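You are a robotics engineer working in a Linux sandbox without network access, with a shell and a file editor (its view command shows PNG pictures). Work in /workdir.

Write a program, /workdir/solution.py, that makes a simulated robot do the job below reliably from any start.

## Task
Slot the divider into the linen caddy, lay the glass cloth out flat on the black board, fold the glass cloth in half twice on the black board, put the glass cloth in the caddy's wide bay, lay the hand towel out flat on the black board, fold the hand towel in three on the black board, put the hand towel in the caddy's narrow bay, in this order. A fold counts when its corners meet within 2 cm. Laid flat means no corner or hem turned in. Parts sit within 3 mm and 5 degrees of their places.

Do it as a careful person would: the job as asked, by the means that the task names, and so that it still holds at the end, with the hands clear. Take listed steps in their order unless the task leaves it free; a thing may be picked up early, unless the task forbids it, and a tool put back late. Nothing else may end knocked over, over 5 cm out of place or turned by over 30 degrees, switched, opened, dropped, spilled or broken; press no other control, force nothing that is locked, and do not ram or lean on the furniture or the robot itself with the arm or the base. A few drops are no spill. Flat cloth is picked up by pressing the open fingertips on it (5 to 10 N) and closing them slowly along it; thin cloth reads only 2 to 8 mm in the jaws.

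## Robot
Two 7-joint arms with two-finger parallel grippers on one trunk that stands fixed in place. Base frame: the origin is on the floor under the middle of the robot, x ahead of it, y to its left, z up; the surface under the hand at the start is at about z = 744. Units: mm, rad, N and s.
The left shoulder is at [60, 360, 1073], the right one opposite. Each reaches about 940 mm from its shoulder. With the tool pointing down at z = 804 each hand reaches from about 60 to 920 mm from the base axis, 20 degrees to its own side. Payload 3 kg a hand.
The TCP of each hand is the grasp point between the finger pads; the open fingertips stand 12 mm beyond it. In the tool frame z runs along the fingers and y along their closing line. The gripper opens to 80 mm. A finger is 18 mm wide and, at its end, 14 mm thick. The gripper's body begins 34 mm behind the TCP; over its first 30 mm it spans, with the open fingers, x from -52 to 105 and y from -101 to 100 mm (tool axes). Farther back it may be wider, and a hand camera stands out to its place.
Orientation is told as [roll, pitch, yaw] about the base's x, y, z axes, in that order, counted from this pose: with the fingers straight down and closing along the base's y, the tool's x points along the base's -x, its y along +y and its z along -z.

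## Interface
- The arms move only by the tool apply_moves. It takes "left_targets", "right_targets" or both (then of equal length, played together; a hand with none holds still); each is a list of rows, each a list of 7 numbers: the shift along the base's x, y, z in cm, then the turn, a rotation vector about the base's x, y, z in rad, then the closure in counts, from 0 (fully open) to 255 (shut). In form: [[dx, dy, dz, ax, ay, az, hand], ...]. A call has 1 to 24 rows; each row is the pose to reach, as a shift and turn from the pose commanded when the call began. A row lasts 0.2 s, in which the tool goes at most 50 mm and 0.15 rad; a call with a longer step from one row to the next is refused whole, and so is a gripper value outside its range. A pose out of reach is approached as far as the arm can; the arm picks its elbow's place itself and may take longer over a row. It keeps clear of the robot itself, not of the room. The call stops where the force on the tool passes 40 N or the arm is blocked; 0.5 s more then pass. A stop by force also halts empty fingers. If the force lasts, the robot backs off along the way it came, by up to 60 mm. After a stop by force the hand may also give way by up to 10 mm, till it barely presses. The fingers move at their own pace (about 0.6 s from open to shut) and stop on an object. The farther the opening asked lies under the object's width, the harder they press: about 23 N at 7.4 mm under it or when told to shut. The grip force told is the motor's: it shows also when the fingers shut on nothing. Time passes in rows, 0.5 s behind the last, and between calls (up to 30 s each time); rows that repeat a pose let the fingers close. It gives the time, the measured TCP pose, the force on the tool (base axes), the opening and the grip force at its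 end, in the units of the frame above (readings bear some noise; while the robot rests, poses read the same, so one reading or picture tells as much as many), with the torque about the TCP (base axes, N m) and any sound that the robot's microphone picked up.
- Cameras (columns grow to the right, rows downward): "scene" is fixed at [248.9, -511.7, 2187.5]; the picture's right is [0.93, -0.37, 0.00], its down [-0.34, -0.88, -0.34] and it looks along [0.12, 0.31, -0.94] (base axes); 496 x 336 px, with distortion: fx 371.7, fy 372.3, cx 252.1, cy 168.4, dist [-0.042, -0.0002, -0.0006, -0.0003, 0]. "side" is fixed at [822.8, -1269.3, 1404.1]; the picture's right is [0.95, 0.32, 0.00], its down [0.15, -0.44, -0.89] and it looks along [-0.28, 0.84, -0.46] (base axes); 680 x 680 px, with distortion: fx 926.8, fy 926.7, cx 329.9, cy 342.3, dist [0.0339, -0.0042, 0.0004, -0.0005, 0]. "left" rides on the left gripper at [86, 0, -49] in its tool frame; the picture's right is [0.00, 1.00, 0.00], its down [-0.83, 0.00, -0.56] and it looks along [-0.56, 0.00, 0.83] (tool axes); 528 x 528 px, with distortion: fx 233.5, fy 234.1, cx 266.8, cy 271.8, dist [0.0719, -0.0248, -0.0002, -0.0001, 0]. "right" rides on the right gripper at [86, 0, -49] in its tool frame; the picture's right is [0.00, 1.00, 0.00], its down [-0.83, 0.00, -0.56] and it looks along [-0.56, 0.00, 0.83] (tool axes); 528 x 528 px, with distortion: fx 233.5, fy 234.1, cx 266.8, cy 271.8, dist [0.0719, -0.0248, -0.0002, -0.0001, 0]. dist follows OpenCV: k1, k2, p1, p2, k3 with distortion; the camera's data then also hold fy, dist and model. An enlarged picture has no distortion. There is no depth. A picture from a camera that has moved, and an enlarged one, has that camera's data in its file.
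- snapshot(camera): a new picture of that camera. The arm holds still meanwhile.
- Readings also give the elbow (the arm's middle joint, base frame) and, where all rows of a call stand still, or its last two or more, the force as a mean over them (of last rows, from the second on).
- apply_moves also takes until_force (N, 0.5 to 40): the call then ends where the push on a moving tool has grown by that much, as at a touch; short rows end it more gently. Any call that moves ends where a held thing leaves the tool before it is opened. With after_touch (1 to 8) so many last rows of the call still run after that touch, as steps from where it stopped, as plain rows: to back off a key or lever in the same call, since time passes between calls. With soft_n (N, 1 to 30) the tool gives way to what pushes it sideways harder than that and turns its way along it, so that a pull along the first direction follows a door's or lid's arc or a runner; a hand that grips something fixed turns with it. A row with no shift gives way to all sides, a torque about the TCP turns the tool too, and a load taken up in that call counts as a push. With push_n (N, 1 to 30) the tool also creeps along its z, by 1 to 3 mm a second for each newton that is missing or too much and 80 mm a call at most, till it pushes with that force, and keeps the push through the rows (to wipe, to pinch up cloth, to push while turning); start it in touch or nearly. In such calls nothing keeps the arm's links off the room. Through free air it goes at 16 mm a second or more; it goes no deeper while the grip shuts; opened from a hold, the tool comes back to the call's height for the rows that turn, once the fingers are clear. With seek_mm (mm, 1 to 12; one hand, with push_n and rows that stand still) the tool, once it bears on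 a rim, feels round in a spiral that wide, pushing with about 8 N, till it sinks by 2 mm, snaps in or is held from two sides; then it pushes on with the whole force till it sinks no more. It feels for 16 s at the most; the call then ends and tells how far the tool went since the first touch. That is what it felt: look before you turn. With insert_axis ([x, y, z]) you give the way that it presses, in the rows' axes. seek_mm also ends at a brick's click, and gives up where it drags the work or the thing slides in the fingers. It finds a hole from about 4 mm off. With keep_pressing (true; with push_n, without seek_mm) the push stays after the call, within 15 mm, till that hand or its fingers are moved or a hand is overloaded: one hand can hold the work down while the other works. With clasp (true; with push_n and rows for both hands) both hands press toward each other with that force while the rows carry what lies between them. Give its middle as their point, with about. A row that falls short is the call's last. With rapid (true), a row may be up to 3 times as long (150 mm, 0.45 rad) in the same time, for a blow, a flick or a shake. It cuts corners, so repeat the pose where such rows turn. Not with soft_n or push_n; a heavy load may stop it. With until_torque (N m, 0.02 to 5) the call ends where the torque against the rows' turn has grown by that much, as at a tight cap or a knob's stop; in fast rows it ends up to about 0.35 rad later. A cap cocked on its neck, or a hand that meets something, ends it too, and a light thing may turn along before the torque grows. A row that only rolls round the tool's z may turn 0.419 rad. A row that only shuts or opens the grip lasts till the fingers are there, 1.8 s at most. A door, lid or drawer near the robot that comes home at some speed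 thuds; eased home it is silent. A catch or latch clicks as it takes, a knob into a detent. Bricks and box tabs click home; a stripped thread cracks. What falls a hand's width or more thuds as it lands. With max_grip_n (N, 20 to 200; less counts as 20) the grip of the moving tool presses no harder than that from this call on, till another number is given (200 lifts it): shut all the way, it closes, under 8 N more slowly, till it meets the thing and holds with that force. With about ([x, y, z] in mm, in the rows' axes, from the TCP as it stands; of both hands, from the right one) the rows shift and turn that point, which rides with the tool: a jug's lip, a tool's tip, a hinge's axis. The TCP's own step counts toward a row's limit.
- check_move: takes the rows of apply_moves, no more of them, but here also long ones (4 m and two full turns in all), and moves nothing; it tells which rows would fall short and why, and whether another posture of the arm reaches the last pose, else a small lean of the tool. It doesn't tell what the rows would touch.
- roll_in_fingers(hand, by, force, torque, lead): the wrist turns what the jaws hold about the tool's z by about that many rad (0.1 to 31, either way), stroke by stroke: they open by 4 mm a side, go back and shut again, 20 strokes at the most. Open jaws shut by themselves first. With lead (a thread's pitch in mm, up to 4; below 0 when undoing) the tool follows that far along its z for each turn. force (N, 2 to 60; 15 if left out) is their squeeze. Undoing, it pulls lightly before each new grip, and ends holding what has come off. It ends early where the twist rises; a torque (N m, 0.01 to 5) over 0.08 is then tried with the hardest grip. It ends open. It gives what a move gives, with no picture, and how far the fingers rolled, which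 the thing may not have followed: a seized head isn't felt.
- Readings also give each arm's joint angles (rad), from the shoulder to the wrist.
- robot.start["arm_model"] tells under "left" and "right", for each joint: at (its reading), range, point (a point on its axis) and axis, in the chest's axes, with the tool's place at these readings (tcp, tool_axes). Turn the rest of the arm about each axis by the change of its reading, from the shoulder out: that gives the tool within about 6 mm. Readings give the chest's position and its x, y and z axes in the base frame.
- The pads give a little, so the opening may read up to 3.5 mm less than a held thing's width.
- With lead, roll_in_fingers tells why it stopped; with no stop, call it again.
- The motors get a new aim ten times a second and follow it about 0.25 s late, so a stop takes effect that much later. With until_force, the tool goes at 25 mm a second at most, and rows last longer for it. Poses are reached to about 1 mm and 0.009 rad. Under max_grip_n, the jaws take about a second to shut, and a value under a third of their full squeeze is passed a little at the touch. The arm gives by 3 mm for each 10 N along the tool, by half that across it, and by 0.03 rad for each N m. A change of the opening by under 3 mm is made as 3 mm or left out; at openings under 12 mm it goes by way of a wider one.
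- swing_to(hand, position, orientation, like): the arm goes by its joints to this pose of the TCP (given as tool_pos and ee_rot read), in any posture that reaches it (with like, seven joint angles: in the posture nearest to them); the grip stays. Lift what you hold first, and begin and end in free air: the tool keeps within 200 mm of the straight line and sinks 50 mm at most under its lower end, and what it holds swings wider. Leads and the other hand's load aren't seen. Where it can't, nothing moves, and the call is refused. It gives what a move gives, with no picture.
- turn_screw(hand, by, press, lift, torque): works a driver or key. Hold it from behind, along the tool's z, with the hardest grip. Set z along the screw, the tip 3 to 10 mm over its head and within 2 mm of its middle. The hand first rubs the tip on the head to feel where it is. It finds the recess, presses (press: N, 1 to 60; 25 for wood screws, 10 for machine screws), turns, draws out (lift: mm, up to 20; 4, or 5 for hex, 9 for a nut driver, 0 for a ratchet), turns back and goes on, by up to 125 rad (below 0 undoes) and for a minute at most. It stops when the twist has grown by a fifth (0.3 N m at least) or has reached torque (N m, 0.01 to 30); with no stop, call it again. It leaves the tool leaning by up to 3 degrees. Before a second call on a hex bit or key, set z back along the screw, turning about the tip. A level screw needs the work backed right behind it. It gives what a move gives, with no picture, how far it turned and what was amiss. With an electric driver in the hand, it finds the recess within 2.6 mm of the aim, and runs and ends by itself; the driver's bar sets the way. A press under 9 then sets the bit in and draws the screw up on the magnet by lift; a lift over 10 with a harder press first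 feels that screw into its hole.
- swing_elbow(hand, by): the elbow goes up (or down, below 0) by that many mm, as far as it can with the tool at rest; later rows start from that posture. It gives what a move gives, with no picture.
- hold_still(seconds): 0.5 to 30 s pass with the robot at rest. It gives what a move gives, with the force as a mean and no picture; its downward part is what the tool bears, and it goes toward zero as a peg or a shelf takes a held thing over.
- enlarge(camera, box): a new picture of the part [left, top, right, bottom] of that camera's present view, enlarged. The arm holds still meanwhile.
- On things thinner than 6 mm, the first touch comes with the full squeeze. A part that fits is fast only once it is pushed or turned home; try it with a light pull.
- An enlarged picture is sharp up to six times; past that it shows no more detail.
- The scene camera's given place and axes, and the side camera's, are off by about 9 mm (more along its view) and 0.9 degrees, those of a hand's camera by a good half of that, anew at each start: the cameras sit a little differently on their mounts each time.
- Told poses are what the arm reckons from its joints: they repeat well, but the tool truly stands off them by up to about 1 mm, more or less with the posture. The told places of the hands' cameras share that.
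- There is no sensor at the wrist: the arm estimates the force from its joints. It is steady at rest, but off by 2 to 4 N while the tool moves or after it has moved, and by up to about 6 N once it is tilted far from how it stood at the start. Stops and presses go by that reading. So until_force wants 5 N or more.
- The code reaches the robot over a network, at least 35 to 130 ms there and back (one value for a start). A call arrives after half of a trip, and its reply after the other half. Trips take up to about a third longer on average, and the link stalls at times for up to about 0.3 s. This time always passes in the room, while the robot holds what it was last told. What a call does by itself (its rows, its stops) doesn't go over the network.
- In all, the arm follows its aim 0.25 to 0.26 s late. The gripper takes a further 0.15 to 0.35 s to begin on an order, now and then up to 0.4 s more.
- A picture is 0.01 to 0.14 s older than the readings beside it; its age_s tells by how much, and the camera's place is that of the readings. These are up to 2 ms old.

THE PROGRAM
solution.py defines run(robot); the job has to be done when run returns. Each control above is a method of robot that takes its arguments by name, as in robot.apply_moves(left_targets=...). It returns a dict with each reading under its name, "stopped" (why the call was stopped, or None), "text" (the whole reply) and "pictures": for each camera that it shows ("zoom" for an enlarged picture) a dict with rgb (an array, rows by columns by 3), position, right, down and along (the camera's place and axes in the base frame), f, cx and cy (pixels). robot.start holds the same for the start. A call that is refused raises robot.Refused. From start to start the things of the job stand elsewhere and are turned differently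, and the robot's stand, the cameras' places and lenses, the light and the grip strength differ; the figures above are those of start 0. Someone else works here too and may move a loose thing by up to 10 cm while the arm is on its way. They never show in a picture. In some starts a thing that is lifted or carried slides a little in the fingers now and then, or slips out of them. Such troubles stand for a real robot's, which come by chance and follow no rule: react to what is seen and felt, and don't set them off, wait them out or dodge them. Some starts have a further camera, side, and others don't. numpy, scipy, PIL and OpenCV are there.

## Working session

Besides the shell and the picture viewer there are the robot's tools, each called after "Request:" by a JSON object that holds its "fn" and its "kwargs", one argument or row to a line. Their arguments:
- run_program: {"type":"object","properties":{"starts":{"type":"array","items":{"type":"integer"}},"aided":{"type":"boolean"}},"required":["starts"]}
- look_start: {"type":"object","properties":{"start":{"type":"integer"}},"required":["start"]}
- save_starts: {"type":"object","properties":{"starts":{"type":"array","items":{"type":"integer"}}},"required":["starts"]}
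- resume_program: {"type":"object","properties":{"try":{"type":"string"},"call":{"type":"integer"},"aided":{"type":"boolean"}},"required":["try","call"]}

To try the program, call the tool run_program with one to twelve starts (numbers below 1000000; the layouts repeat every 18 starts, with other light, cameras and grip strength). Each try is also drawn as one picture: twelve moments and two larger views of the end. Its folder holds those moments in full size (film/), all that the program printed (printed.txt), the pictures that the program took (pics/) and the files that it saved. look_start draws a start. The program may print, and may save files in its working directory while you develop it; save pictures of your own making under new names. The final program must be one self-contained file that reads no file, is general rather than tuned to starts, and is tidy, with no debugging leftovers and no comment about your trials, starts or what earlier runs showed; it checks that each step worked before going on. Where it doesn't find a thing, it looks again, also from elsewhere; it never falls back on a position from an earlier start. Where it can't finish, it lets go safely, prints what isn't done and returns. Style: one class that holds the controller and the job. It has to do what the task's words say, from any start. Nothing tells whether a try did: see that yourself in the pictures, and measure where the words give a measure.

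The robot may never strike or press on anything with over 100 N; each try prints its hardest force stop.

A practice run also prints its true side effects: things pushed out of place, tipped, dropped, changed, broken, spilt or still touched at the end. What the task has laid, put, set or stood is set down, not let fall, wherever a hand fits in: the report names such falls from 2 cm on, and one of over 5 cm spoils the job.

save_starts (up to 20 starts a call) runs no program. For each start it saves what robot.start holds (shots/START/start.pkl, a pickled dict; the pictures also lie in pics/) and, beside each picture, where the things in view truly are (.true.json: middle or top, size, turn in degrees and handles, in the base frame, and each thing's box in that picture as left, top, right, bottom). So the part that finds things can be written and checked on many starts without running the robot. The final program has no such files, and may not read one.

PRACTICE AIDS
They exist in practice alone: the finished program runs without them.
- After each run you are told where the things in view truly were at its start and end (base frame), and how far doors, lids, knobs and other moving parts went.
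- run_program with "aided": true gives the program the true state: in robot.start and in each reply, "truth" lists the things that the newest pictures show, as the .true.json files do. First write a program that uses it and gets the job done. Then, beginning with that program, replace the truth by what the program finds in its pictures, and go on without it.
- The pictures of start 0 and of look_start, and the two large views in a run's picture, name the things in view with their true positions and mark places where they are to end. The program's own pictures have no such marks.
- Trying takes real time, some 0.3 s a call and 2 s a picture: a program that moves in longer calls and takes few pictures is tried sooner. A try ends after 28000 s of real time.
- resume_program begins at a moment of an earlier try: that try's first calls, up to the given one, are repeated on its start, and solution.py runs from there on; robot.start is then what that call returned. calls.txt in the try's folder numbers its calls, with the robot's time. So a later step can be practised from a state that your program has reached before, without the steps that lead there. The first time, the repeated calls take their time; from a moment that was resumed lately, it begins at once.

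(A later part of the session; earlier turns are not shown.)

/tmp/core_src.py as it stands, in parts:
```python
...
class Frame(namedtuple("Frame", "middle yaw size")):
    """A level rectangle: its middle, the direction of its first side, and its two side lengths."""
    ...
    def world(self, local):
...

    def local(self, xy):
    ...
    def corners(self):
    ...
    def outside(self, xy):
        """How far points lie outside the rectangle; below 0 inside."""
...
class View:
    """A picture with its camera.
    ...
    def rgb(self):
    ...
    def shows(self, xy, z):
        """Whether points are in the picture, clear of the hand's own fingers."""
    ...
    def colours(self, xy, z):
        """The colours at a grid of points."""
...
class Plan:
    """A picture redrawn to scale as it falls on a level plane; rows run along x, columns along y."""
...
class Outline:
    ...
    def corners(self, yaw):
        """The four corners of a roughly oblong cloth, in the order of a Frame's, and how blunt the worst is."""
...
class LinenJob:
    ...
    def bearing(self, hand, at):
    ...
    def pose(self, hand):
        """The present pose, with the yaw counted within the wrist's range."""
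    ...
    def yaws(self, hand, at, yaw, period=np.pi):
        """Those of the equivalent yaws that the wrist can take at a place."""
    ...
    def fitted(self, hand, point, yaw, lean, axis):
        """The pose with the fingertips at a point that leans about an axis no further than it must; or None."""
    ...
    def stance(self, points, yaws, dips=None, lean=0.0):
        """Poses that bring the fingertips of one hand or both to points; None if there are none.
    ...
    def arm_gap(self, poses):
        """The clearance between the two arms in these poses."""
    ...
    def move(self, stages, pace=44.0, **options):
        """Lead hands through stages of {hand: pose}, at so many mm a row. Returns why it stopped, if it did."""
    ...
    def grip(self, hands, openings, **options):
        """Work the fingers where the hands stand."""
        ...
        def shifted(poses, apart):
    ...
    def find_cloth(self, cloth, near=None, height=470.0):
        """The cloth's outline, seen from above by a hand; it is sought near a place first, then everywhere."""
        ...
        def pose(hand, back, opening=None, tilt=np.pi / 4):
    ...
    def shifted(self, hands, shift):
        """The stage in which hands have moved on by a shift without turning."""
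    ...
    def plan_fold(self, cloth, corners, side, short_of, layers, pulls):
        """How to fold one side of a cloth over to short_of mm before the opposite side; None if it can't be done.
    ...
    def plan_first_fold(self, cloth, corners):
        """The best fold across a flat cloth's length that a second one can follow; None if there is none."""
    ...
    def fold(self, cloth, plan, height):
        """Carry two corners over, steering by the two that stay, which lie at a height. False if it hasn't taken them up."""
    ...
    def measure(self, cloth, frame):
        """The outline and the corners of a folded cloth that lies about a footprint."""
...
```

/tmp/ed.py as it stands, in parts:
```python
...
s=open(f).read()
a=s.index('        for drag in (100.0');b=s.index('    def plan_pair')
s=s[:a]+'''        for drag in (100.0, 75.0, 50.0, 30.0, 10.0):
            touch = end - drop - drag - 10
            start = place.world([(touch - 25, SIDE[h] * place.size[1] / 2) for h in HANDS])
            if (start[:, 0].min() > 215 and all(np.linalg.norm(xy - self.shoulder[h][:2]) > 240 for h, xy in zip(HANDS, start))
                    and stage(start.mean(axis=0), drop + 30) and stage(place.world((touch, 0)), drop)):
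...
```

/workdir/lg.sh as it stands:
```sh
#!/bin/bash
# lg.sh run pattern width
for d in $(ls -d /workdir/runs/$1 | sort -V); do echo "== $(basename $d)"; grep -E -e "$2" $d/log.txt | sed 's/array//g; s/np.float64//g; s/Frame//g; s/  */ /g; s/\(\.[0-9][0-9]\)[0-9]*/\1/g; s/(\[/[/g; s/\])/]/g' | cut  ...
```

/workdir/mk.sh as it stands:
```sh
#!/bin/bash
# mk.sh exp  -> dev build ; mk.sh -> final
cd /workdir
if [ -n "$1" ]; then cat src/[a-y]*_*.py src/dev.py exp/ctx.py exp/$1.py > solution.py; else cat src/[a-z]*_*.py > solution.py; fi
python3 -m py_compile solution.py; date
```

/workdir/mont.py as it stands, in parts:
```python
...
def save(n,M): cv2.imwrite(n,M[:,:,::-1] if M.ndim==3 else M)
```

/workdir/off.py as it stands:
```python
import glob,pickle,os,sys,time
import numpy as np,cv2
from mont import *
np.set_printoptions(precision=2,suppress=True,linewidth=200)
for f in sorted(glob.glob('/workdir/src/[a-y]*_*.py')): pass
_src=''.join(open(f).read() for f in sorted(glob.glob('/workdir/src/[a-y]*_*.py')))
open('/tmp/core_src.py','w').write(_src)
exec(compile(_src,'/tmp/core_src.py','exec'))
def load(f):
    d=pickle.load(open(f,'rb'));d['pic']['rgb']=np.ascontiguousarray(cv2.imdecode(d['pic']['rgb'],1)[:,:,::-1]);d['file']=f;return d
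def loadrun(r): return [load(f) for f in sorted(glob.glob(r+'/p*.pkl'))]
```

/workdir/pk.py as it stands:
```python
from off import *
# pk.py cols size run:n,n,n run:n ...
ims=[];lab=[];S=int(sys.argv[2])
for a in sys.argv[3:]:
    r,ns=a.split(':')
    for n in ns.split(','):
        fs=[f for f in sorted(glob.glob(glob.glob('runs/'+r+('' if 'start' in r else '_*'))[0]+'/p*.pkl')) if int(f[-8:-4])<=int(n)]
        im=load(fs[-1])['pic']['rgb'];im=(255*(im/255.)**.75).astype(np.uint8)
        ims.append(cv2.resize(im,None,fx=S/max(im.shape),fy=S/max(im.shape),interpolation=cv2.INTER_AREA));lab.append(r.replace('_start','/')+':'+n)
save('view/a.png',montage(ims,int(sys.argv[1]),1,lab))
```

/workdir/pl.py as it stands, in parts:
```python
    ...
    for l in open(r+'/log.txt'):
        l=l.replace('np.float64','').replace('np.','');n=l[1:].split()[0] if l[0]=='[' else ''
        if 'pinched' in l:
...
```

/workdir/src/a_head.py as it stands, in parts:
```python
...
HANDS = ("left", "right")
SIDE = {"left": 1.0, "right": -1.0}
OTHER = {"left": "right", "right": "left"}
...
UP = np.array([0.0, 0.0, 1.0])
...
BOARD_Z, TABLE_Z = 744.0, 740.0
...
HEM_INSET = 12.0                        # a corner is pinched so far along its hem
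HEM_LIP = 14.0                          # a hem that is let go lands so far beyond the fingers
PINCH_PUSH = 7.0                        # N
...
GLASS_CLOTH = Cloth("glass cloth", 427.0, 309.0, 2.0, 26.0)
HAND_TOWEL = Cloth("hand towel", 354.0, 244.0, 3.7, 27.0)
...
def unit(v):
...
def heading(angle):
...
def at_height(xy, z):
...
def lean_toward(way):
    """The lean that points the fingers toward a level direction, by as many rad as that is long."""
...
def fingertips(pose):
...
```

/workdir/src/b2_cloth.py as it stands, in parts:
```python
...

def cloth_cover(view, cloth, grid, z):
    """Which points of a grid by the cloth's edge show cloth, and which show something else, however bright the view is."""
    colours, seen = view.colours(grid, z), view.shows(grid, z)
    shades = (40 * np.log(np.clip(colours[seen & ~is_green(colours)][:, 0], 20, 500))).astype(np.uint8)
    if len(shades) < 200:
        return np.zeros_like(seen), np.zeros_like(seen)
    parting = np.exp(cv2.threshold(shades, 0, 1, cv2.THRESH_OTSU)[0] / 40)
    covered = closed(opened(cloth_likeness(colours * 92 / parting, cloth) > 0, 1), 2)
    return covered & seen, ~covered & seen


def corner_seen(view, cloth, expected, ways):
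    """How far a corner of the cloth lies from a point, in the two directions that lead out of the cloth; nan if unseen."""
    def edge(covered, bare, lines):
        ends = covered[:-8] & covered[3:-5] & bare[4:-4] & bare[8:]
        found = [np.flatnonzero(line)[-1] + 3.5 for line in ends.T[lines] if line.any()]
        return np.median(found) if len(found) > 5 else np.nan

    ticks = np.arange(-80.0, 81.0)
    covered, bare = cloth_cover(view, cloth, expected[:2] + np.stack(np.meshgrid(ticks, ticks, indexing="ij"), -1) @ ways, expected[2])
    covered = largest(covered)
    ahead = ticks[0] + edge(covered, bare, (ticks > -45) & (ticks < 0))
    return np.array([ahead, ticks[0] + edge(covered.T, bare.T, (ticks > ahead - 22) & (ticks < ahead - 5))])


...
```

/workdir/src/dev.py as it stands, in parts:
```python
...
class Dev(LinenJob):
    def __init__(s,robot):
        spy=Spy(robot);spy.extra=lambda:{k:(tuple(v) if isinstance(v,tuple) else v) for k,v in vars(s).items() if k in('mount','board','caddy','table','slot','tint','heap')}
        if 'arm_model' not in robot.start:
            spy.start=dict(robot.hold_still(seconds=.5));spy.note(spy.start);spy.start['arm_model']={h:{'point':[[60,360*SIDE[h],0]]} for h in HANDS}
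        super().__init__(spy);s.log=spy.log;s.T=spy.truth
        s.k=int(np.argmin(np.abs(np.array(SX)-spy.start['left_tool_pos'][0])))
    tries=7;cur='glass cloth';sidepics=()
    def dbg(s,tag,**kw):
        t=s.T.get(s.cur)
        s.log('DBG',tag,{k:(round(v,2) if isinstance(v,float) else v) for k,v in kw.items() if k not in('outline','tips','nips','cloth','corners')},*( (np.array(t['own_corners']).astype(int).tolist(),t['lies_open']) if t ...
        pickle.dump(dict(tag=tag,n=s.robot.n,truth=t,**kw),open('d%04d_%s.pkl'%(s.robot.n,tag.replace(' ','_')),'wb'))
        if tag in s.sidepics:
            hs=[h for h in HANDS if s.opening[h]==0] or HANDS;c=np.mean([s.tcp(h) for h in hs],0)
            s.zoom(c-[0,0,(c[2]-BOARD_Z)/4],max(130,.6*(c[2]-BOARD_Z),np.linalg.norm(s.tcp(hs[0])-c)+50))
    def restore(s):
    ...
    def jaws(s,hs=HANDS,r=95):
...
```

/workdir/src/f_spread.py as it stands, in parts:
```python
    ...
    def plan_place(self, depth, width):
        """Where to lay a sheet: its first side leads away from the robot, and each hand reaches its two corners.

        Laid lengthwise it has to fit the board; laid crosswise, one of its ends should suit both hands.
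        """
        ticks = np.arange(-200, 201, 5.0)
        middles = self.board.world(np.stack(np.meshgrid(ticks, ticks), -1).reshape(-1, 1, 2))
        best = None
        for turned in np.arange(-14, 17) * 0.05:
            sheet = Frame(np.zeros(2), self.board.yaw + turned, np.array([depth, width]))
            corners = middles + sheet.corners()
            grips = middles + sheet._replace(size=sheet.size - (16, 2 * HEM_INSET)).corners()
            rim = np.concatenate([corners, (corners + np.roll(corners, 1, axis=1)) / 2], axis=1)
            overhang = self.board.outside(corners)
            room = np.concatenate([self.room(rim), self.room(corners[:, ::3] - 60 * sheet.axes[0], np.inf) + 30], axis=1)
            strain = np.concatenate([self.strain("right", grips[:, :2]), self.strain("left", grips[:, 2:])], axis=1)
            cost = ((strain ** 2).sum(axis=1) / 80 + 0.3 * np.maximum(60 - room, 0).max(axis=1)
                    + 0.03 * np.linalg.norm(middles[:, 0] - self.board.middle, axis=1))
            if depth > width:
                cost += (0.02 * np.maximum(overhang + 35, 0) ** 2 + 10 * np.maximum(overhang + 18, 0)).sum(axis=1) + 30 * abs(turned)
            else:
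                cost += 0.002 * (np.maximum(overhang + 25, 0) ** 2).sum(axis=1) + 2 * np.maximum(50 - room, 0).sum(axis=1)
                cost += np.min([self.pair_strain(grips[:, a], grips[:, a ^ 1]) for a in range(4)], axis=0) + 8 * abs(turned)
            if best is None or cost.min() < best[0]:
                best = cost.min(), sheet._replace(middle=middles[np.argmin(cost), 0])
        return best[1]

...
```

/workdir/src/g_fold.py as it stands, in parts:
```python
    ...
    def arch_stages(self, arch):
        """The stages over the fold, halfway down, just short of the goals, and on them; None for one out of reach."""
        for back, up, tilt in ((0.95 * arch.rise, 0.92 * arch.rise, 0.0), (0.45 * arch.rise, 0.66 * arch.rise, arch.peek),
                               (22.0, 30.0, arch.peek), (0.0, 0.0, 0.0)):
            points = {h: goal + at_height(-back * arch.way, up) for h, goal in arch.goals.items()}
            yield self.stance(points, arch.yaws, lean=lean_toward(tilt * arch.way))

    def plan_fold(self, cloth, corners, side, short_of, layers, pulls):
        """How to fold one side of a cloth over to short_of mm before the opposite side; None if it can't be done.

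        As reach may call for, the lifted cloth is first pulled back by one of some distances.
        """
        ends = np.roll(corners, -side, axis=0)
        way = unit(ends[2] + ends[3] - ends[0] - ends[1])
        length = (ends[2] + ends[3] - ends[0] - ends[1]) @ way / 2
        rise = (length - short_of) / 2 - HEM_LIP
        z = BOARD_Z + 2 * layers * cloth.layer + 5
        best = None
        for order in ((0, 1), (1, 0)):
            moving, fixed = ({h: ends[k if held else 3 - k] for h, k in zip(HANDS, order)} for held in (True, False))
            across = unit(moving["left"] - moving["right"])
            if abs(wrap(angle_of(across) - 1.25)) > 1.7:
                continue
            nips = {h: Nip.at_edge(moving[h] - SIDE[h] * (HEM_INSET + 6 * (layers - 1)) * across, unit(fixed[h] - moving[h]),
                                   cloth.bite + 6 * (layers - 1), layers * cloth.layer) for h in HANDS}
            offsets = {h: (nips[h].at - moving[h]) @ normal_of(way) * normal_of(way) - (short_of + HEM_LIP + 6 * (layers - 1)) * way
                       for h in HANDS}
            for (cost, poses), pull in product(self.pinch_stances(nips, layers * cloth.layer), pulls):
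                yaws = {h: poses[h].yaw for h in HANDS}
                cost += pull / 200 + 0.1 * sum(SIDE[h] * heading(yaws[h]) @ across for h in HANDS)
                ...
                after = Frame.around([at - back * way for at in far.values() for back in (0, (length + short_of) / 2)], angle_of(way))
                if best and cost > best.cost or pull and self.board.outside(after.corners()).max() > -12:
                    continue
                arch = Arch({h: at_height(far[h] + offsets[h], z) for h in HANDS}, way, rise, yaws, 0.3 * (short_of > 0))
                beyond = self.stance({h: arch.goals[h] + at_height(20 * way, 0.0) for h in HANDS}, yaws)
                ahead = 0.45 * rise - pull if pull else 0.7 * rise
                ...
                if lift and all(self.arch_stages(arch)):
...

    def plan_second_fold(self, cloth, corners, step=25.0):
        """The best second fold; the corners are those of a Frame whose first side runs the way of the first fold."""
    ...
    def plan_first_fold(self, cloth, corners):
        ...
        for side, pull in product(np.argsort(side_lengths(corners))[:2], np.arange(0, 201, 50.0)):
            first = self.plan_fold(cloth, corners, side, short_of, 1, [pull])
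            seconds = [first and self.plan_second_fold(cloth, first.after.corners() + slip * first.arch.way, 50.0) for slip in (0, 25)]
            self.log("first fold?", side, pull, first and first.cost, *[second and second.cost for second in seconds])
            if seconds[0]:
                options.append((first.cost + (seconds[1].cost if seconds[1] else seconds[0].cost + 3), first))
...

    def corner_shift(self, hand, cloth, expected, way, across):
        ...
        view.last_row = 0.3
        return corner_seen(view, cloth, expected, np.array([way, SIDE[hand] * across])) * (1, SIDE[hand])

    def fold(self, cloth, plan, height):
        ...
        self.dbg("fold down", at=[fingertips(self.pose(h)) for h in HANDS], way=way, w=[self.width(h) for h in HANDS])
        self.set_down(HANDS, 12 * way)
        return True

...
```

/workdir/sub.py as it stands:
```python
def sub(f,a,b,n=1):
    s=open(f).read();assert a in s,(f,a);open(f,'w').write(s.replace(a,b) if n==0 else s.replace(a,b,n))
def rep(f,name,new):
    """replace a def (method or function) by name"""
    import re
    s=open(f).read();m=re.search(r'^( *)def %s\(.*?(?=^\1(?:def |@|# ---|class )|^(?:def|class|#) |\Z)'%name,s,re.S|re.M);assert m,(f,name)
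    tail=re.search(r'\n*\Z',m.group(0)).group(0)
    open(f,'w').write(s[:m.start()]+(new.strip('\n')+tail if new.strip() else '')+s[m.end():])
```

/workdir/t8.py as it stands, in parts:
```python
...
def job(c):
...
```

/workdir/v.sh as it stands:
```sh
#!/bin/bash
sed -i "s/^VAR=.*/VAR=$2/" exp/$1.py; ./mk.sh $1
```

```bash
cd /workdir && cat > t15.py <<'EOF'
from t8 import *
j=job((575,-322));cl=GLASS_CLOTH
for yaw in(0.05,-0.07,-.15):
  F=Frame(np.array([555.,-270]),yaw,np.array([427.,309]))
  for pull in(50,100,150,200):
    p=j.plan_fold(cl,F.corners(),3,0.,1,[pull])
    if not p:print(yaw,pull,'no first');continue
    C=p.after.corners();ax=p.after.axes
    for name,y in(('right edge',-150),('mid',-20),('left edge',150)):
        pts={h:at_height(p.after.world((SIDE[h]*88,y)),750) for h in HANDS};r=[]
        for ys in product(*(j.yaws(h,pts[h],yaw) for h in HANDS)):
            Y=dict(zip(HANDS,ys));g=[]
            for dips in(True,False):
              best=None
              for splay in np.arange(7)*.08:
                P={}
                for h in HANDS:
                    w=lean_toward(splay*unit(pts[OTHER[h]]-pts[h]));a=lean_toward(heading(Y[h] if dips else j.bearing(h,pts[h])))
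                    P[h]=j.fitted(h,pts[h],Y[h],(w@a)*a if dips else w,a)
                if all(P.values()):best=(round(splay,2),round(j.arm_gap(P)),[round(float(np.linalg.norm(P[h].lean)),2) for h in HANDS])
                if best and best[1]>22:break
              g.append(best)
            r.append((np.round(ys,1).tolist(),g))
        print(yaw,pull,name,pts['left'][:2].round(),str(r).replace('np.float64',''))
EOF
python3 t15.py | cut -c1-330
```

```text
0.05 50 no first
0.05 100 no first
0.05 150 no first
0.05 200 right edge [ 573. -419.] [([-3.1, 0.0], [None, None]), ([-3.1, 3.2], [None, None]), ([0.0, 0.0], [None, None]), ([0.0, 3.2], [None, None])]
0.05 200 mid [ 567. -289.] [([-3.1, 0.1], [((0.24), 27, [0.36, 0.24]), ((0.0), 40, [0.2, 0.0])]), ([-3.1, 3.2], [((0.48), 5, [0.36, 0.48]), ((0.24), 28, [0.3, 0.24])]), ([0.1, 0.1], [((0.24), 27, [0.36, 0.24]), ((0.08), 23, [0.2, 0.08])]), ([0.1, 3.2], [((0.48), 0, [0.36, 0.48]), ((0.32), -12, [0.34, 0.32])])]
0.05 200 left edge [ 558. -120.] [([-3.1, 0.1], [((0.0), 24, [0.0, 0.0]), ((0.0), 24, [0.0, 0.0])]), ([-3.1, 3.2], [((0.16), 33, [0.16, 0.16]), ((0.16), 33, [0.16, 0.16])]), ([0.1, 0.1], [((0.16), 33, [0.16, 0.16]), ((0.16), 33, [0.16, 0.16])]), ([0.1, 3.2], [((0.48), 26, [0.48, 0.48]), ((0.48), 26, [0.48, 0.48])])]
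-0.07 50 no first
-0.07 100 no first
-0.07 150 no first
-0.07 200 no first
-0.15 50 no first
-0.15 100 no first
-0.15 150 no first
-0.15 200 no first
```

```bash
cd /workdir && cat > /tmp/p.py <<'EOF'
from sub import *
f='src/g_fold.py'
sub(f,"if best and cost > best.cost or pull and self.board.outside(after.corners()).max() > -12:",
"if best and cost > best.cost or pull and self.board.outside(after.corners()).max() > margin:")
sub(f,"        best = None\n","        margin = max(self.board.outside(corners).max(), -12)\n        best = None\n")
sub(f,'''            first = self.plan_fold(cloth, corners, side, short_of, 1, [pull])
''','''            first = self.plan_fold(cloth, corners, side, short_of, 1, [pull])
            if first is None or any(cost < first.cost + 0.4 for cost, _ in options):
                continue
''')
sub(f,"[first and self.plan_second_fold(","[self.plan_second_fold(")
f='src/f_spread.py'
sub(f,"cost += (0.02 * np.maximum(overhang + 35, 0) ** 2 + 10 * np.maximum(overhang + 18, 0)).sum(axis=1) + 30 * abs(turned)",
'''cost += (0.02 * np.maximum(overhang + 35, 0) ** 2 + 10 * np.maximum(overhang + 18, 0)).sum(axis=1)
                cost += 30 * abs(turned - 0.05) + 3 * np.maximum(np.abs(self.board.local(corners[:, ::3])[..., 1]) - 175, 0).sum(axis=1)''')
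EOF
PYTHONPATH=. python3 /tmp/p.py; sed -i 's/Pool(4)/Pool(2)/' t14.py; time python3 t14.py
```

```text
(525, 28)
  g [0. 0.] 0.05 <-0.2/0.1 <-0.2/0.8 <-0.2/0.1 <-0.2/0.6 <-0.2/0.1 <-0.2/0.8 0.6s
  h [0. 0.] 0.05 <-0.2/-0.2 <-0.2/-0.2 >-0.0/-0.2 <-0.2/-0.2 >-0.0/-0.2 <-0.2/-0.2 0.1s
(675, -22)
  g [-25.  20.] 0.00 >0.8/1.0 >0.8/2.3 >1.0/0.8 >0.8/1.8 >1.0/0.2 >0.8/1.6 1.8s
  h [-55.   0.] 0.05 <-0.2/-0.2 >0.0/-0.2 >0.2/-0.2 <-0.2/-0.2 >-0.0/-0.2 >0.0/-0.2 0.1s
(625, -272)
  g [-20.  30.] 0.05 >0.8/1.2 >0.8/1.3 >1.0/1.2 >0.8/1.1 >0.7/1.2 >0.8/2.2 1.1s
  h [-25.  15.] 0.45 >0.3/0.1 <0.1/-0.2 <0.7/0.5 <-0.2/0.1 <0.9/0.5 >0.2/-0.0 0.6s
(525, -222)
  g [ 5. 10.] 0.15 <-0.2/0.3 <0.0/0.5 <-0.2/0.6 <0.0/0.4 <-0.2/0.4 <0.6/0.6 0.6s
  h [ 0. 30.] 0.05 <-0.2/-0.2 <-0.0/-0.2 <-0.2/-0.2 <-0.2/-0.2 <-0.2/-0.2 <0.4/-0.2 0.1s
(575, -22)
  g [0. 0.] 0.05 <-0.2/0.1 <-0.2/0.9 <-0.0/0.1 <-0.2/0.8 <-0.2/0.1 <0.0/1.1 0.5s
  h [0. 0.] 0.05 <-0.2/-0.2 <-0.2/-0.2 >-0.0/-0.2 <-0.2/-0.2 >-0.0/-0.2 <-0.2/-0.2 0.1s
(625, 28)
  g [-25. -20.] 0.00 <-0.2/0.8 -- >1.2/0.1 <-0.2/1.1 <-0.2/0.1 >0.8/1.7 1.1s
  h [-30. -10.] 0.05 <-0.2/-0.2 <-0.2/-0.2 >0.2/-0.2 <-0.2/-0.2 >-0.0/-0.2 <-0.2/-0.2 0.1s
(575, -322)
  g [-5. 15.] 0.15 >1.0/1.1 >0.8/1.5 >1.3/1.3 >0.8/0.9 <0.4/2.0 >0.8/1.5 1.6s
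  h [-25.  15.] 0.40 <0.1/0.5 <0.1/0.1 <0.7/0.5 <-0.2/0.1 <0.9/0.5 <0.4/0.1 0.8s
(525, -72)
  g [5. 0.] 0.05 <-0.2/0.1 <-0.2/0.1 <-0.2/0.1 <-0.2/0.1 <-0.2/-0.2 <-0.2/0.8 0.3s
  h [0. 0.] 0.05 <-0.2/-0.2 <-0.2/-0.2 >-0.0/-0.2 <-0.2/-0.2 >-0.0/-0.2 <-0.2/-0.2 0.1s
(525, -372)
  g [-5. 15.] 0.15 >1.0/1.3 >0.8/1.2 >1.3/1.5 >0.8/1.1 <0.5/1.3 >0.8/1.3 1.1s
  h [-25.  15.] 0.40 >0.5/0.4 <0.4/0.1 <0.9/0.7 >0.1/0.1 <0.9/0.5 <0.6/0.1 0.7s
(625, -222)
  g [-20.  30.] 0.05 >0.8/0.9 >0.8/1.7 >1.0/0.8 >0.8/1.1 <0.4/0.6 >0.8/1.8 1.0s
  h [-55.  60.] 0.05 <-0.0/-0.2 >0.0/-0.2 <-0.0/-0.2 <-0.1/-0.2 <-0.2/-0.2 >0.0/-0.2 0.1s
(525, -272)
  g [ 0. 10.] 0.15 <-0.1/0.6 <0.4/0.4 <-0.2/0.8 <0.2/0.8 <-0.2/0.7 >1.4/1.0 1.2s
  h [-10.  45.] 0.10 >-0.2/-0.2 <-0.0/-0.2 <-0.2/-0.2 <-0.2/-0.2 <-0.2/-0.2 >0.0/-0.2 0.3s
real	0m50.827s
user	1m38.256s
sys	0m0.403s
```

```bash
cd /workdir && cat > exp/e15.py <<'EOF'
VAR=0
class Exp(Dev):
    def set_down(s,hands,away):
        s.see('down');s.jaws()
        s.grip(hands,[60.]);s.see('open')
        s.move([s.shifted(hands,at_height(away,h)) for h in (28,110)]);s.see('off')
    def main(s):
        s.restore();c=(GLASS_CLOTH,HAND_TOWEL)[VAR];s.cur=c.name
        o=s.find_cloth(c,s.board.middle);p=s.plan_first_fold(c,o.corners(s.board.yaw)[0]);s.fold(c,p,c.layer)
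        o,C=s.measure(c,p.after);q=s.plan_second_fold(c,C);s.fold(c,q,2.5*c.layer)
        s.measure(c,q.after)
EOF
./mk.sh e15
```

```text
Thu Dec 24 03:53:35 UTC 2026
```

Request:
{"fn": "resume_program", "kwargs": {
  "try": "022_start27",
  "call": 137,
  "aided": true
}}

```text
start 27: the program ran to its end; ended at 274 s after 25 calls; force stops 0; side effects: none; picture: runs/025_start27/film.png
truly, at the start (base frame, mm): divider middle [741.0, -730.0, 766.0], turned 18.0 degrees; glass cloth middle [471.0, 39.0, 774.0], its own corners [[492.0, 18.0, 741.0], [493.0, -76.0, 757.0], [534.0, 0.0, 755.0], [405.0, 177.0, 741.0]], 16% lying open; black board top [575.0, -322.0, 744.0], turned -90.0 degrees; caddy's wide bay top [480.0, -836.0, 746.0], turned -90.0 degrees; hand towel middle [689.0, 56.0, 761.0], its own corners [[715.0, 52.0, 743.0], [744.0, -43.0, 765.0], [772.0, 33.0, 761.0], [710.0, 181.0, 746.0]], 31% lying open; caddy's narrow bay top [480.0, -651.0, 746.0], turned -90.0 degrees; linen caddy middle [480.0, -755.0, 767.0], turned -90.0 degrees
truly, at the end (base frame, mm): divider middle [479.0, -733.0, 772.0], turned 90.0 degrees; glass cloth middle [463.0, -353.0, 747.0], its own corners [[400.0, -525.0, 765.0], [363.0, -229.0, 765.0], [318.0, -238.0, 746.0], [422.0, -533.0, 747.0]], 48% lying open; black board top [575.0, -322.0, 744.0], turned -90.0 degrees; caddy's wide bay top [478.0, -836.0, 746.0], turned -90.0 degrees; hand towel middle [689.0, 56.0, 761.0], its own corners [[715.0, 52.0, 743.0], [745.0, -44.0, 764.0], [772.0, 33.0, 762.0], [710.0, 181.0, 746.0]], 31% lying open; caddy's narrow bay top [478.0, -651.0, 746.0], turned -90.0 degrees
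```

```bash
cd /workdir; ./lg.sh '025*' 'DBG|EXC|STOP|Error|pinched|lifted|first' 330
```

```text
== 025_start27
[5 249|7] first fold? 1 0.0 0.44 1.95 1.35
[5 249|7] first fold? 1 50.0 0.69 1.36 1.28
[5 249|7] first fold? 1 100.0 0.94 1.6 1.44
[5 249|8] first fold? 1 150.0 1.19 None None
[5 249|8] first fold? 3 0.0 0.68 None None
[5 249|8] first fold? 3 50.0 0.61 None None
[5 249|8] first fold? 3 100.0 0.70 None None
[5 249|8] first fold? 3 150.0 0.95 1.44 1.6
[5 249|9] first fold? 3 200.0 1.20 1.20 1.36
[6 254|14] DBG fold hover {} [[813, -419, 748], [733, -127, 754], [314, -227, 746], [399, -531, 747]] 1.0
[8 258|23] pinched [('left', True, (4.43), 1.8, 42.0, (7.6)), ('right', True, (1.40), 1.8, 42.6, (7.2))]
[9 259|25] lifted [1.8, 1.8]
[13 265|47] DBG fold top {'seen': [[nan, nan], [-6.5, -8.5]], 'far': {'left': [ 325.7, -222.3, 746. ], 'right': [ 411.1, -526.7, 746. ]}, 'way': [-1. , -0.3], 'across': [-0.3, 1. ]} [[447, -522, 796], [363, -223, 791], [329, -231, 746], [420, -532, 747]] 0.49
[14 266|52] DBG fold down {'at': [[ 350.2, -236.5, 753.8], [ 429.4, -518. , 753. ]], 'way': [-1. , -0.3], 'w': [1.8, 1.8]} [[434, -533, 766], [350, -234, 761], [318, -239, 746], [422, -532, 747]] 0.48
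[16 266|55] DBG see {'what': 'down', 'at': [[ 350., -237., 754.], [ 429., -518., 753.]]} [[433, -533, 765], [350, -234, 761], [318, -239, 746], [422, -532, 747]] 0.48
[20 269|66] DBG see {'what': 'open', 'at': [[ 351., -236., 753.], [ 430., -518., 754.]]} [[403, -525, 768], [363, -229, 765], [318, -238, 746], [422, -533, 747]] 0.48
[22 270|71] DBG see {'what': 'off', 'at': [[ 339., -239., 863.], [ 419., -521., 863.]]} [[400, -525, 765], [363, -229, 765], [318, -238, 746], [422, -533, 747]] 0.48
[25 273|77] DBG look {'sides': [208. , 307.6, 227.3, 329.4], 'blunt': 3.31} [[400, -525, 765], [363, -229, 765], [318, -238, 746], [422, -533, 747]] 0.48
[25 273|77] EXC Traceback (most recent call last):
AttributeError: 'NoneType' object has no attribute 'arch'
```

```bash
cd /workdir && ls runs/025_start27/*.pkl | sed 's/.*\///' | tr '\n' ' '; python3 pk.py 4 470 025_start27:12,13,16,20,17,18,22,25
```

```text
d0006_fold_hover.pkl d0013_fold_top.pkl d0014_fold_down.pkl d0016_see.pkl d0020_see.pkl d0022_see.pkl d0025_look.pkl p0002.pkl p0004.pkl p0005.pkl p0012.pkl p0013.pkl p0015.pkl p0016.pkl p0017.pkl p0018.pkl p0020.pkl p0022.pkl p0024.pkl p0025.pkl 
```

View /workdir/view/a.png

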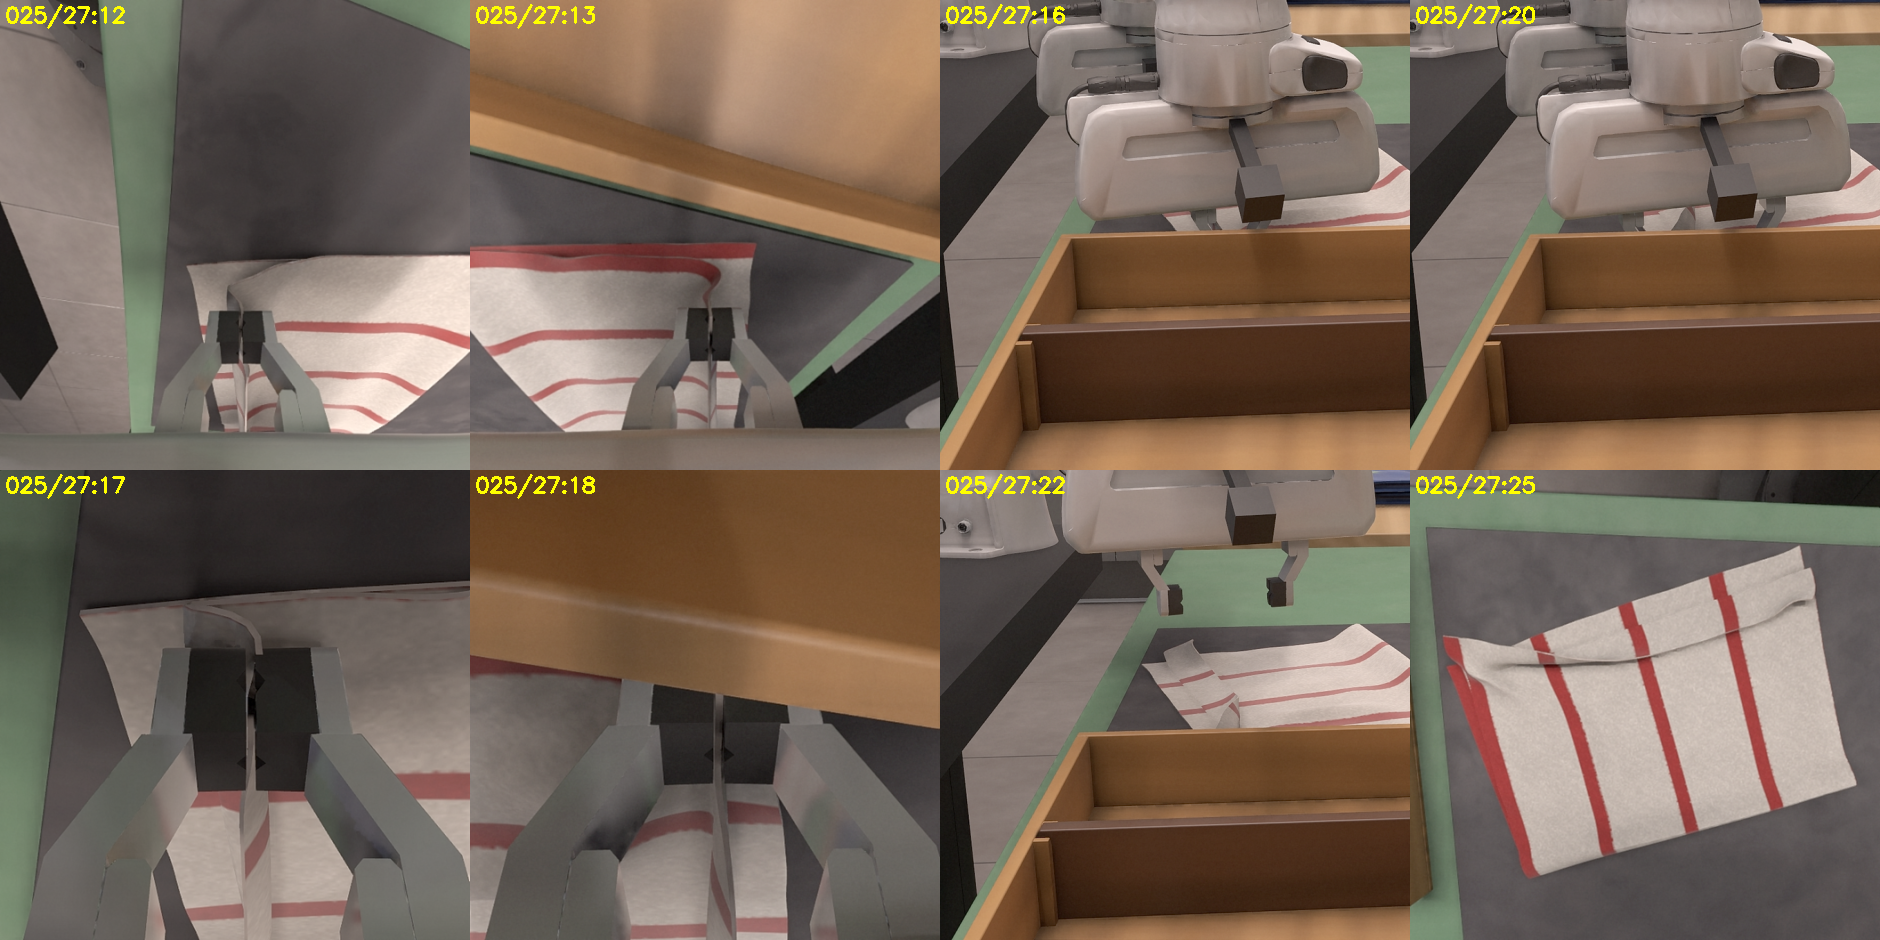

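```bash
cd /workdir && python3 - <<'EOF'
from off import *
p=load('runs/025_start27/p0025.pkl');v=View(p['pic'],p['extra']['mount'][p['cam']]);print(v.size)
pl=Plan(v,(450,-370),190,748,.4);g=pl.rgb[...,0];h=cv2.GaussianBlur(g,(0,0),2)-cv2.GaussianBlur(g,(0,0),25)
save('view/a.png',np.hstack([pl.rgb.astype(np.uint8),np.repeat(np.clip(128+h*12,0,255)[...,None],3,2).astype(np.uint8)]))
EOF
```

```text
[528 528]
```

View /workdir/view/a.png

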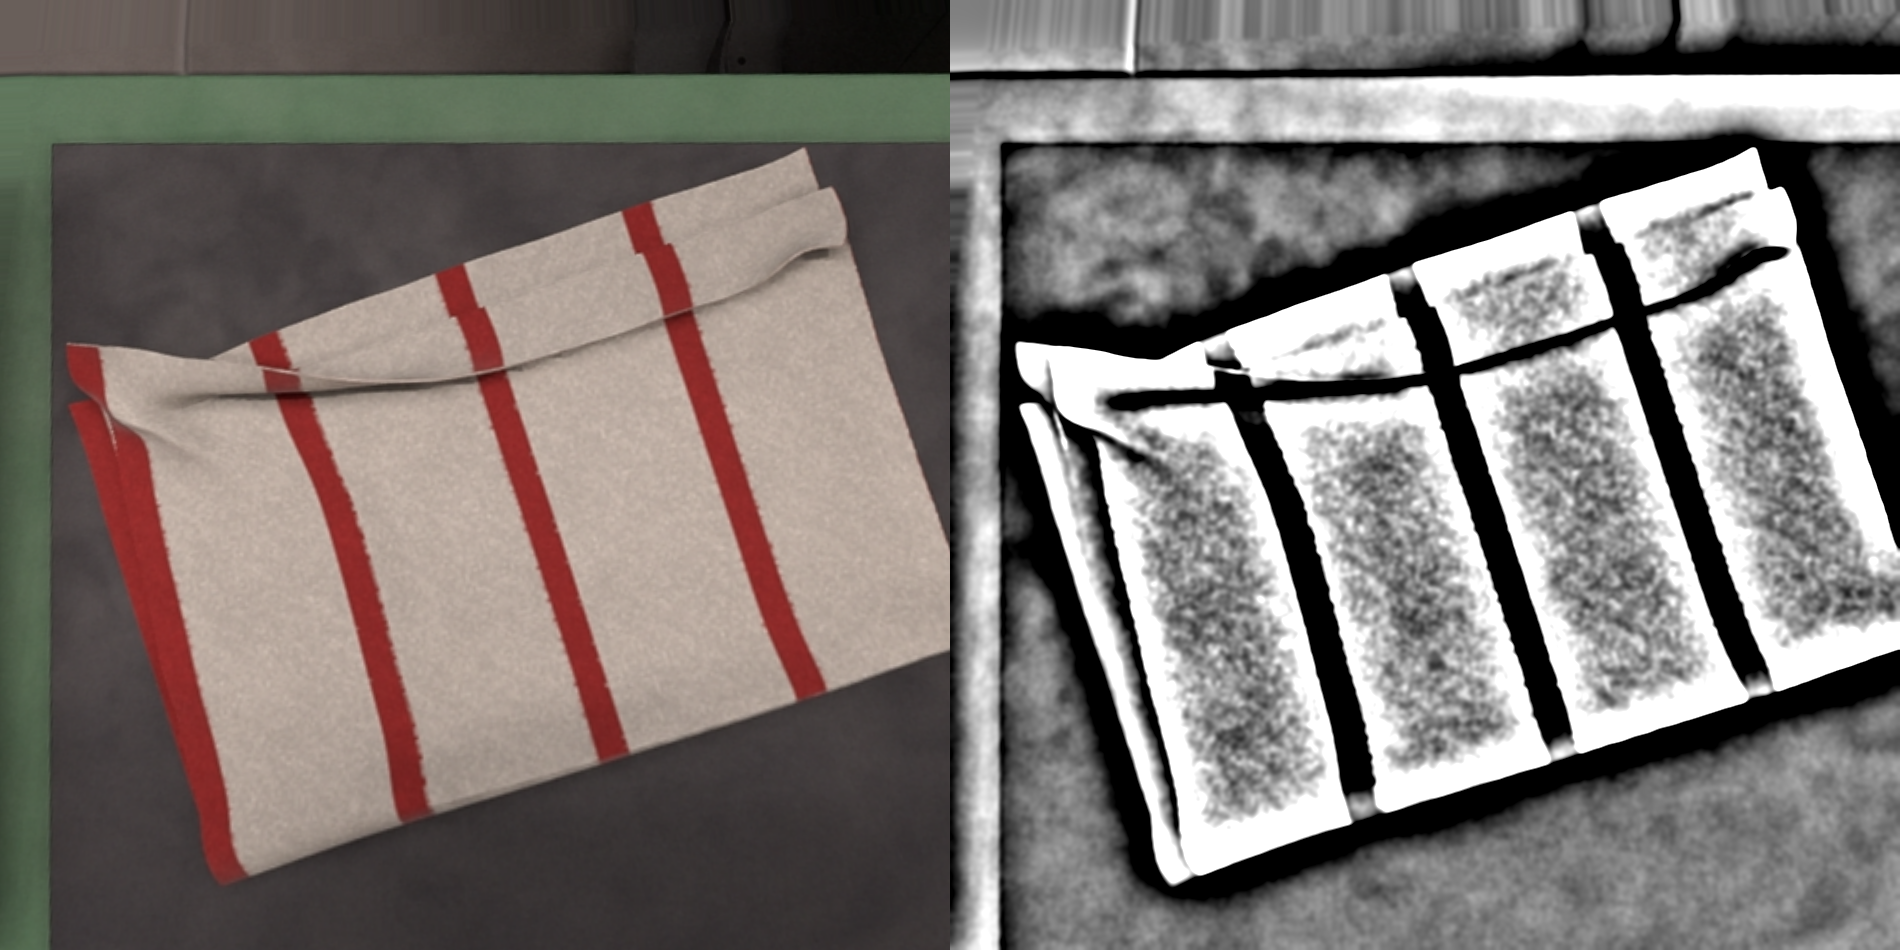

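```bash
cd /workdir && cat > /tmp/p.py <<'EOF'
from sub import *
f='src/a_head.py'
sub(f,"HEM_LIP = 14.0                          # a hem that is let go lands so far beyond the fingers",
"""HEM_LIP = 29.0                          # the strip along a pinched hem that stands upright in the fingers
HEM_FOOT = 18.0                         # how far that strip stands out under the fingertips""")
f='src/b2_cloth.py'
sub(f,"def cloth_cover(view, cloth, grid, z):","def cloth_cover(view, cloth, board, grid, z):")
sub(f,'''"""Which points of a grid by the cloth's edge show cloth, and which show something else, however bright the view is."""''','''"""Which points of a grid by the cloth's edge show cloth, and which the bare board, however bright the view is."""''')
sub(f,"view.colours(grid, z), view.shows(grid, z)\n    shades","view.colours(grid, z), view.shows(grid, z) & (board.outside(grid) < 18)\n    shades")
sub(f,"def corner_seen(view, cloth, expected, ways):","def corner_seen(view, cloth, board, expected, ways):")
sub(f,'''    covered, bare = cloth_cover(view, cloth, expected[:2] + np.stack(np.meshgrid(ticks, ticks, indexing="ij"), -1) @ ways, expected[2])''',
'''    grid = expected[:2] + np.stack(np.meshgrid(ticks, ticks, indexing="ij"), -1) @ ways
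    covered, bare = cloth_cover(view, cloth, board, grid, expected[2])''')
f='src/g_fold.py'
sub(f,"corner_seen(view, cloth, expected","corner_seen(view, cloth, self.board, expected")
sub(f,'''((0.95 * arch.rise, 0.92 * arch.rise, 0.0), (0.45 * arch.rise, 0.66 * arch.rise, arch.peek),
                               (22.0, 30.0, arch.peek), (0.0, 0.0, 0.0))''','''((0.95 * arch.rise, 0.92 * arch.rise, 0.0), (0.45 * arch.rise, 0.6 * arch.rise, arch.peek),
                               (14.0, 14.0, arch.peek), (0.0, 0.0, 0.0))''')
sub(f,"z = BOARD_Z + 2 * layers * cloth.layer + 5","z = BOARD_Z + (2 * layers - 1) * cloth.layer + HEM_FOOT")
sub(f,"at_height(20 * way, 0.0) for h in HANDS}, yaws)","at_height(45 * way, -12.0) for h in HANDS}, yaws)")
sub(f,"        self.set_down(HANDS, 12 * way)\n","        self.lay_hem(way)\n")
f='src/e_pinch.py'
s=open(f).read()+'''
    def lay_hem(self, way):
        """Let go of a hem that stands upright on its foot under both hands, and tip it over forward."""
        def stages(*steps):
            return [self.stance({h: fingertips(pose) + at_height(ahead * way, up) for h, pose in start.items()},
                                {h: pose.yaw for h, pose in start.items()}) or self.shifted(HANDS, 0.0) for ahead, up in steps]

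        start = {h: self.pose(h) for h in HANDS}
        self.move(stages((12, -4)), 12.0)
        self.dbg("tilted")
        self.grip(HANDS, [18.0])
        self.dbg("opened")
        self.move(stages((24, -9), (33, -13)), 14.0)
        self.dbg("stroked")
        self.move([self.shifted(HANDS, height * UP) for height in (28, 110)])
'''
open(f,'w').write(s)
f='src/dev.py'
sub(f,"        t=s.T.get(s.cur)\n","        if tag in('tilted','opened','stroked'):\n            if not s.fine:return\n            s.robot.snapshot(camera='left')\n        t=s.T.get(s.cur)\n")
sub(f,"tries=7;","fine=False;tries=7;")
EOF
PYTHONPATH=. python3 /tmp/p.py; cat > exp/e15.py <<'EOF'
VAR=0
class Exp(Dev):
    fine=True
    def main(s):
        s.restore();c=(GLASS_CLOTH,HAND_TOWEL)[VAR//10];s.cur=c.name
        o=s.find_cloth(c,s.board.middle);C=o.corners(s.board.yaw)[0]
        p=s.plan_first_fold(c,C) if VAR%10==0 else s.plan_fold(c,C,3,0.,1,[150.])
        s.fold(c,p,c.layer)
        o,C=s.measure(c,p.after);q=s.plan_second_fold(c,C);s.fold(c,q,2.5*c.layer)
        s.measure(c,q.after)
EOF
./mk.sh e15
```

```text
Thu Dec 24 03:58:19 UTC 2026
```

Request:
{"fn": "resume_program", "kwargs": {
  "try": "022_start27",
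  "call": 137,
  "aided": true
}}

```text
start 27: the program ran to its end; ended at 311 s after 52 calls; force stops 0; side effects: none; picture: runs/026_start27/film.png
truly, at the start (base frame, mm): divider middle [741.0, -730.0, 766.0], turned 18.0 degrees; glass cloth middle [471.0, 39.0, 774.0], its own corners [[492.0, 18.0, 741.0], [493.0, -76.0, 757.0], [534.0, 0.0, 755.0], [405.0, 177.0, 741.0]], 16% lying open; black board top [575.0, -322.0, 744.0], turned -90.0 degrees; caddy's wide bay top [480.0, -836.0, 746.0], turned -90.0 degrees; hand towel middle [689.0, 56.0, 761.0], its own corners [[715.0, 52.0, 743.0], [744.0, -43.0, 765.0], [772.0, 33.0, 761.0], [710.0, 181.0, 746.0]], 31% lying open; caddy's narrow bay top [480.0, -651.0, 746.0], turned -90.0 degrees; linen caddy middle [480.0, -755.0, 767.0], turned -90.0 degrees
truly, at the end (base frame, mm): divider middle [479.0, -733.0, 772.0], turned 90.0 degrees; glass cloth middle [458.0, -199.0, 751.0], its own corners [[390.0, -296.0, 748.0], [352.0, -222.0, 784.0], [345.0, -196.0, 761.0], [391.0, -298.0, 746.0]], 23% lying open; black board top [575.0, -322.0, 744.0], turned -90.0 degrees; caddy's wide bay top [478.0, -836.0, 746.0], turned -90.0 degrees; hand towel middle [689.0, 56.0, 761.0], its own corners [[715.0, 52.0, 743.0], [744.0, -43.0, 765.0], [772.0, 33.0, 761.0], [710.0, 181.0, 746.0]], 31% lying open; caddy's narrow bay top [478.0, -651.0, 746.0], turned -90.0 degrees
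```

```bash
cd /workdir && ./v.sh e15 1
```

```text
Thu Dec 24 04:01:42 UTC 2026
```

Request:
{"fn": "resume_program", "kwargs": {
  "try": "022_start27",
  "call": 137,
  "aided": true
}}

```text
start 27: the program ran to its end; ended at 327 s after 57 calls; force stops 0; side effects: none; picture: runs/027_start27/film.png
truly, at the start (base frame, mm): divider middle [741.0, -730.0, 766.0], turned 18.0 degrees; glass cloth middle [471.0, 39.0, 774.0], its own corners [[492.0, 18.0, 741.0], [493.0, -76.0, 757.0], [534.0, 0.0, 755.0], [405.0, 177.0, 741.0]], 16% lying open; black board top [575.0, -322.0, 744.0], turned -90.0 degrees; caddy's wide bay top [480.0, -836.0, 746.0], turned -90.0 degrees; hand towel middle [689.0, 56.0, 761.0], its own corners [[715.0, 52.0, 743.0], [744.0, -43.0, 765.0], [772.0, 33.0, 761.0], [710.0, 181.0, 746.0]], 31% lying open; caddy's narrow bay top [480.0, -651.0, 746.0], turned -90.0 degrees; linen caddy middle [480.0, -755.0, 767.0], turned -90.0 degrees
truly, at the end (base frame, mm): divider middle [479.0, -733.0, 772.0], turned 90.0 degrees; glass cloth middle [479.0, -185.0, 751.0], its own corners [[586.0, -245.0, 746.0], [401.0, -106.0, 745.0], [529.0, -163.0, 777.0], [565.0, -242.0, 762.0]], 24% lying open; black board top [575.0, -322.0, 744.0], turned -90.0 degrees; caddy's wide bay top [478.0, -836.0, 746.0], turned -90.0 degrees; hand towel middle [689.0, 56.0, 761.0], its own corners [[715.0, 52.0, 743.0], [744.0, -43.0, 765.0], [772.0, 33.0, 761.0], [710.0, 181.0, 746.0]], 31% lying open; caddy's narrow bay top [478.0, -651.0, 746.0], turned -90.0 degrees
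```

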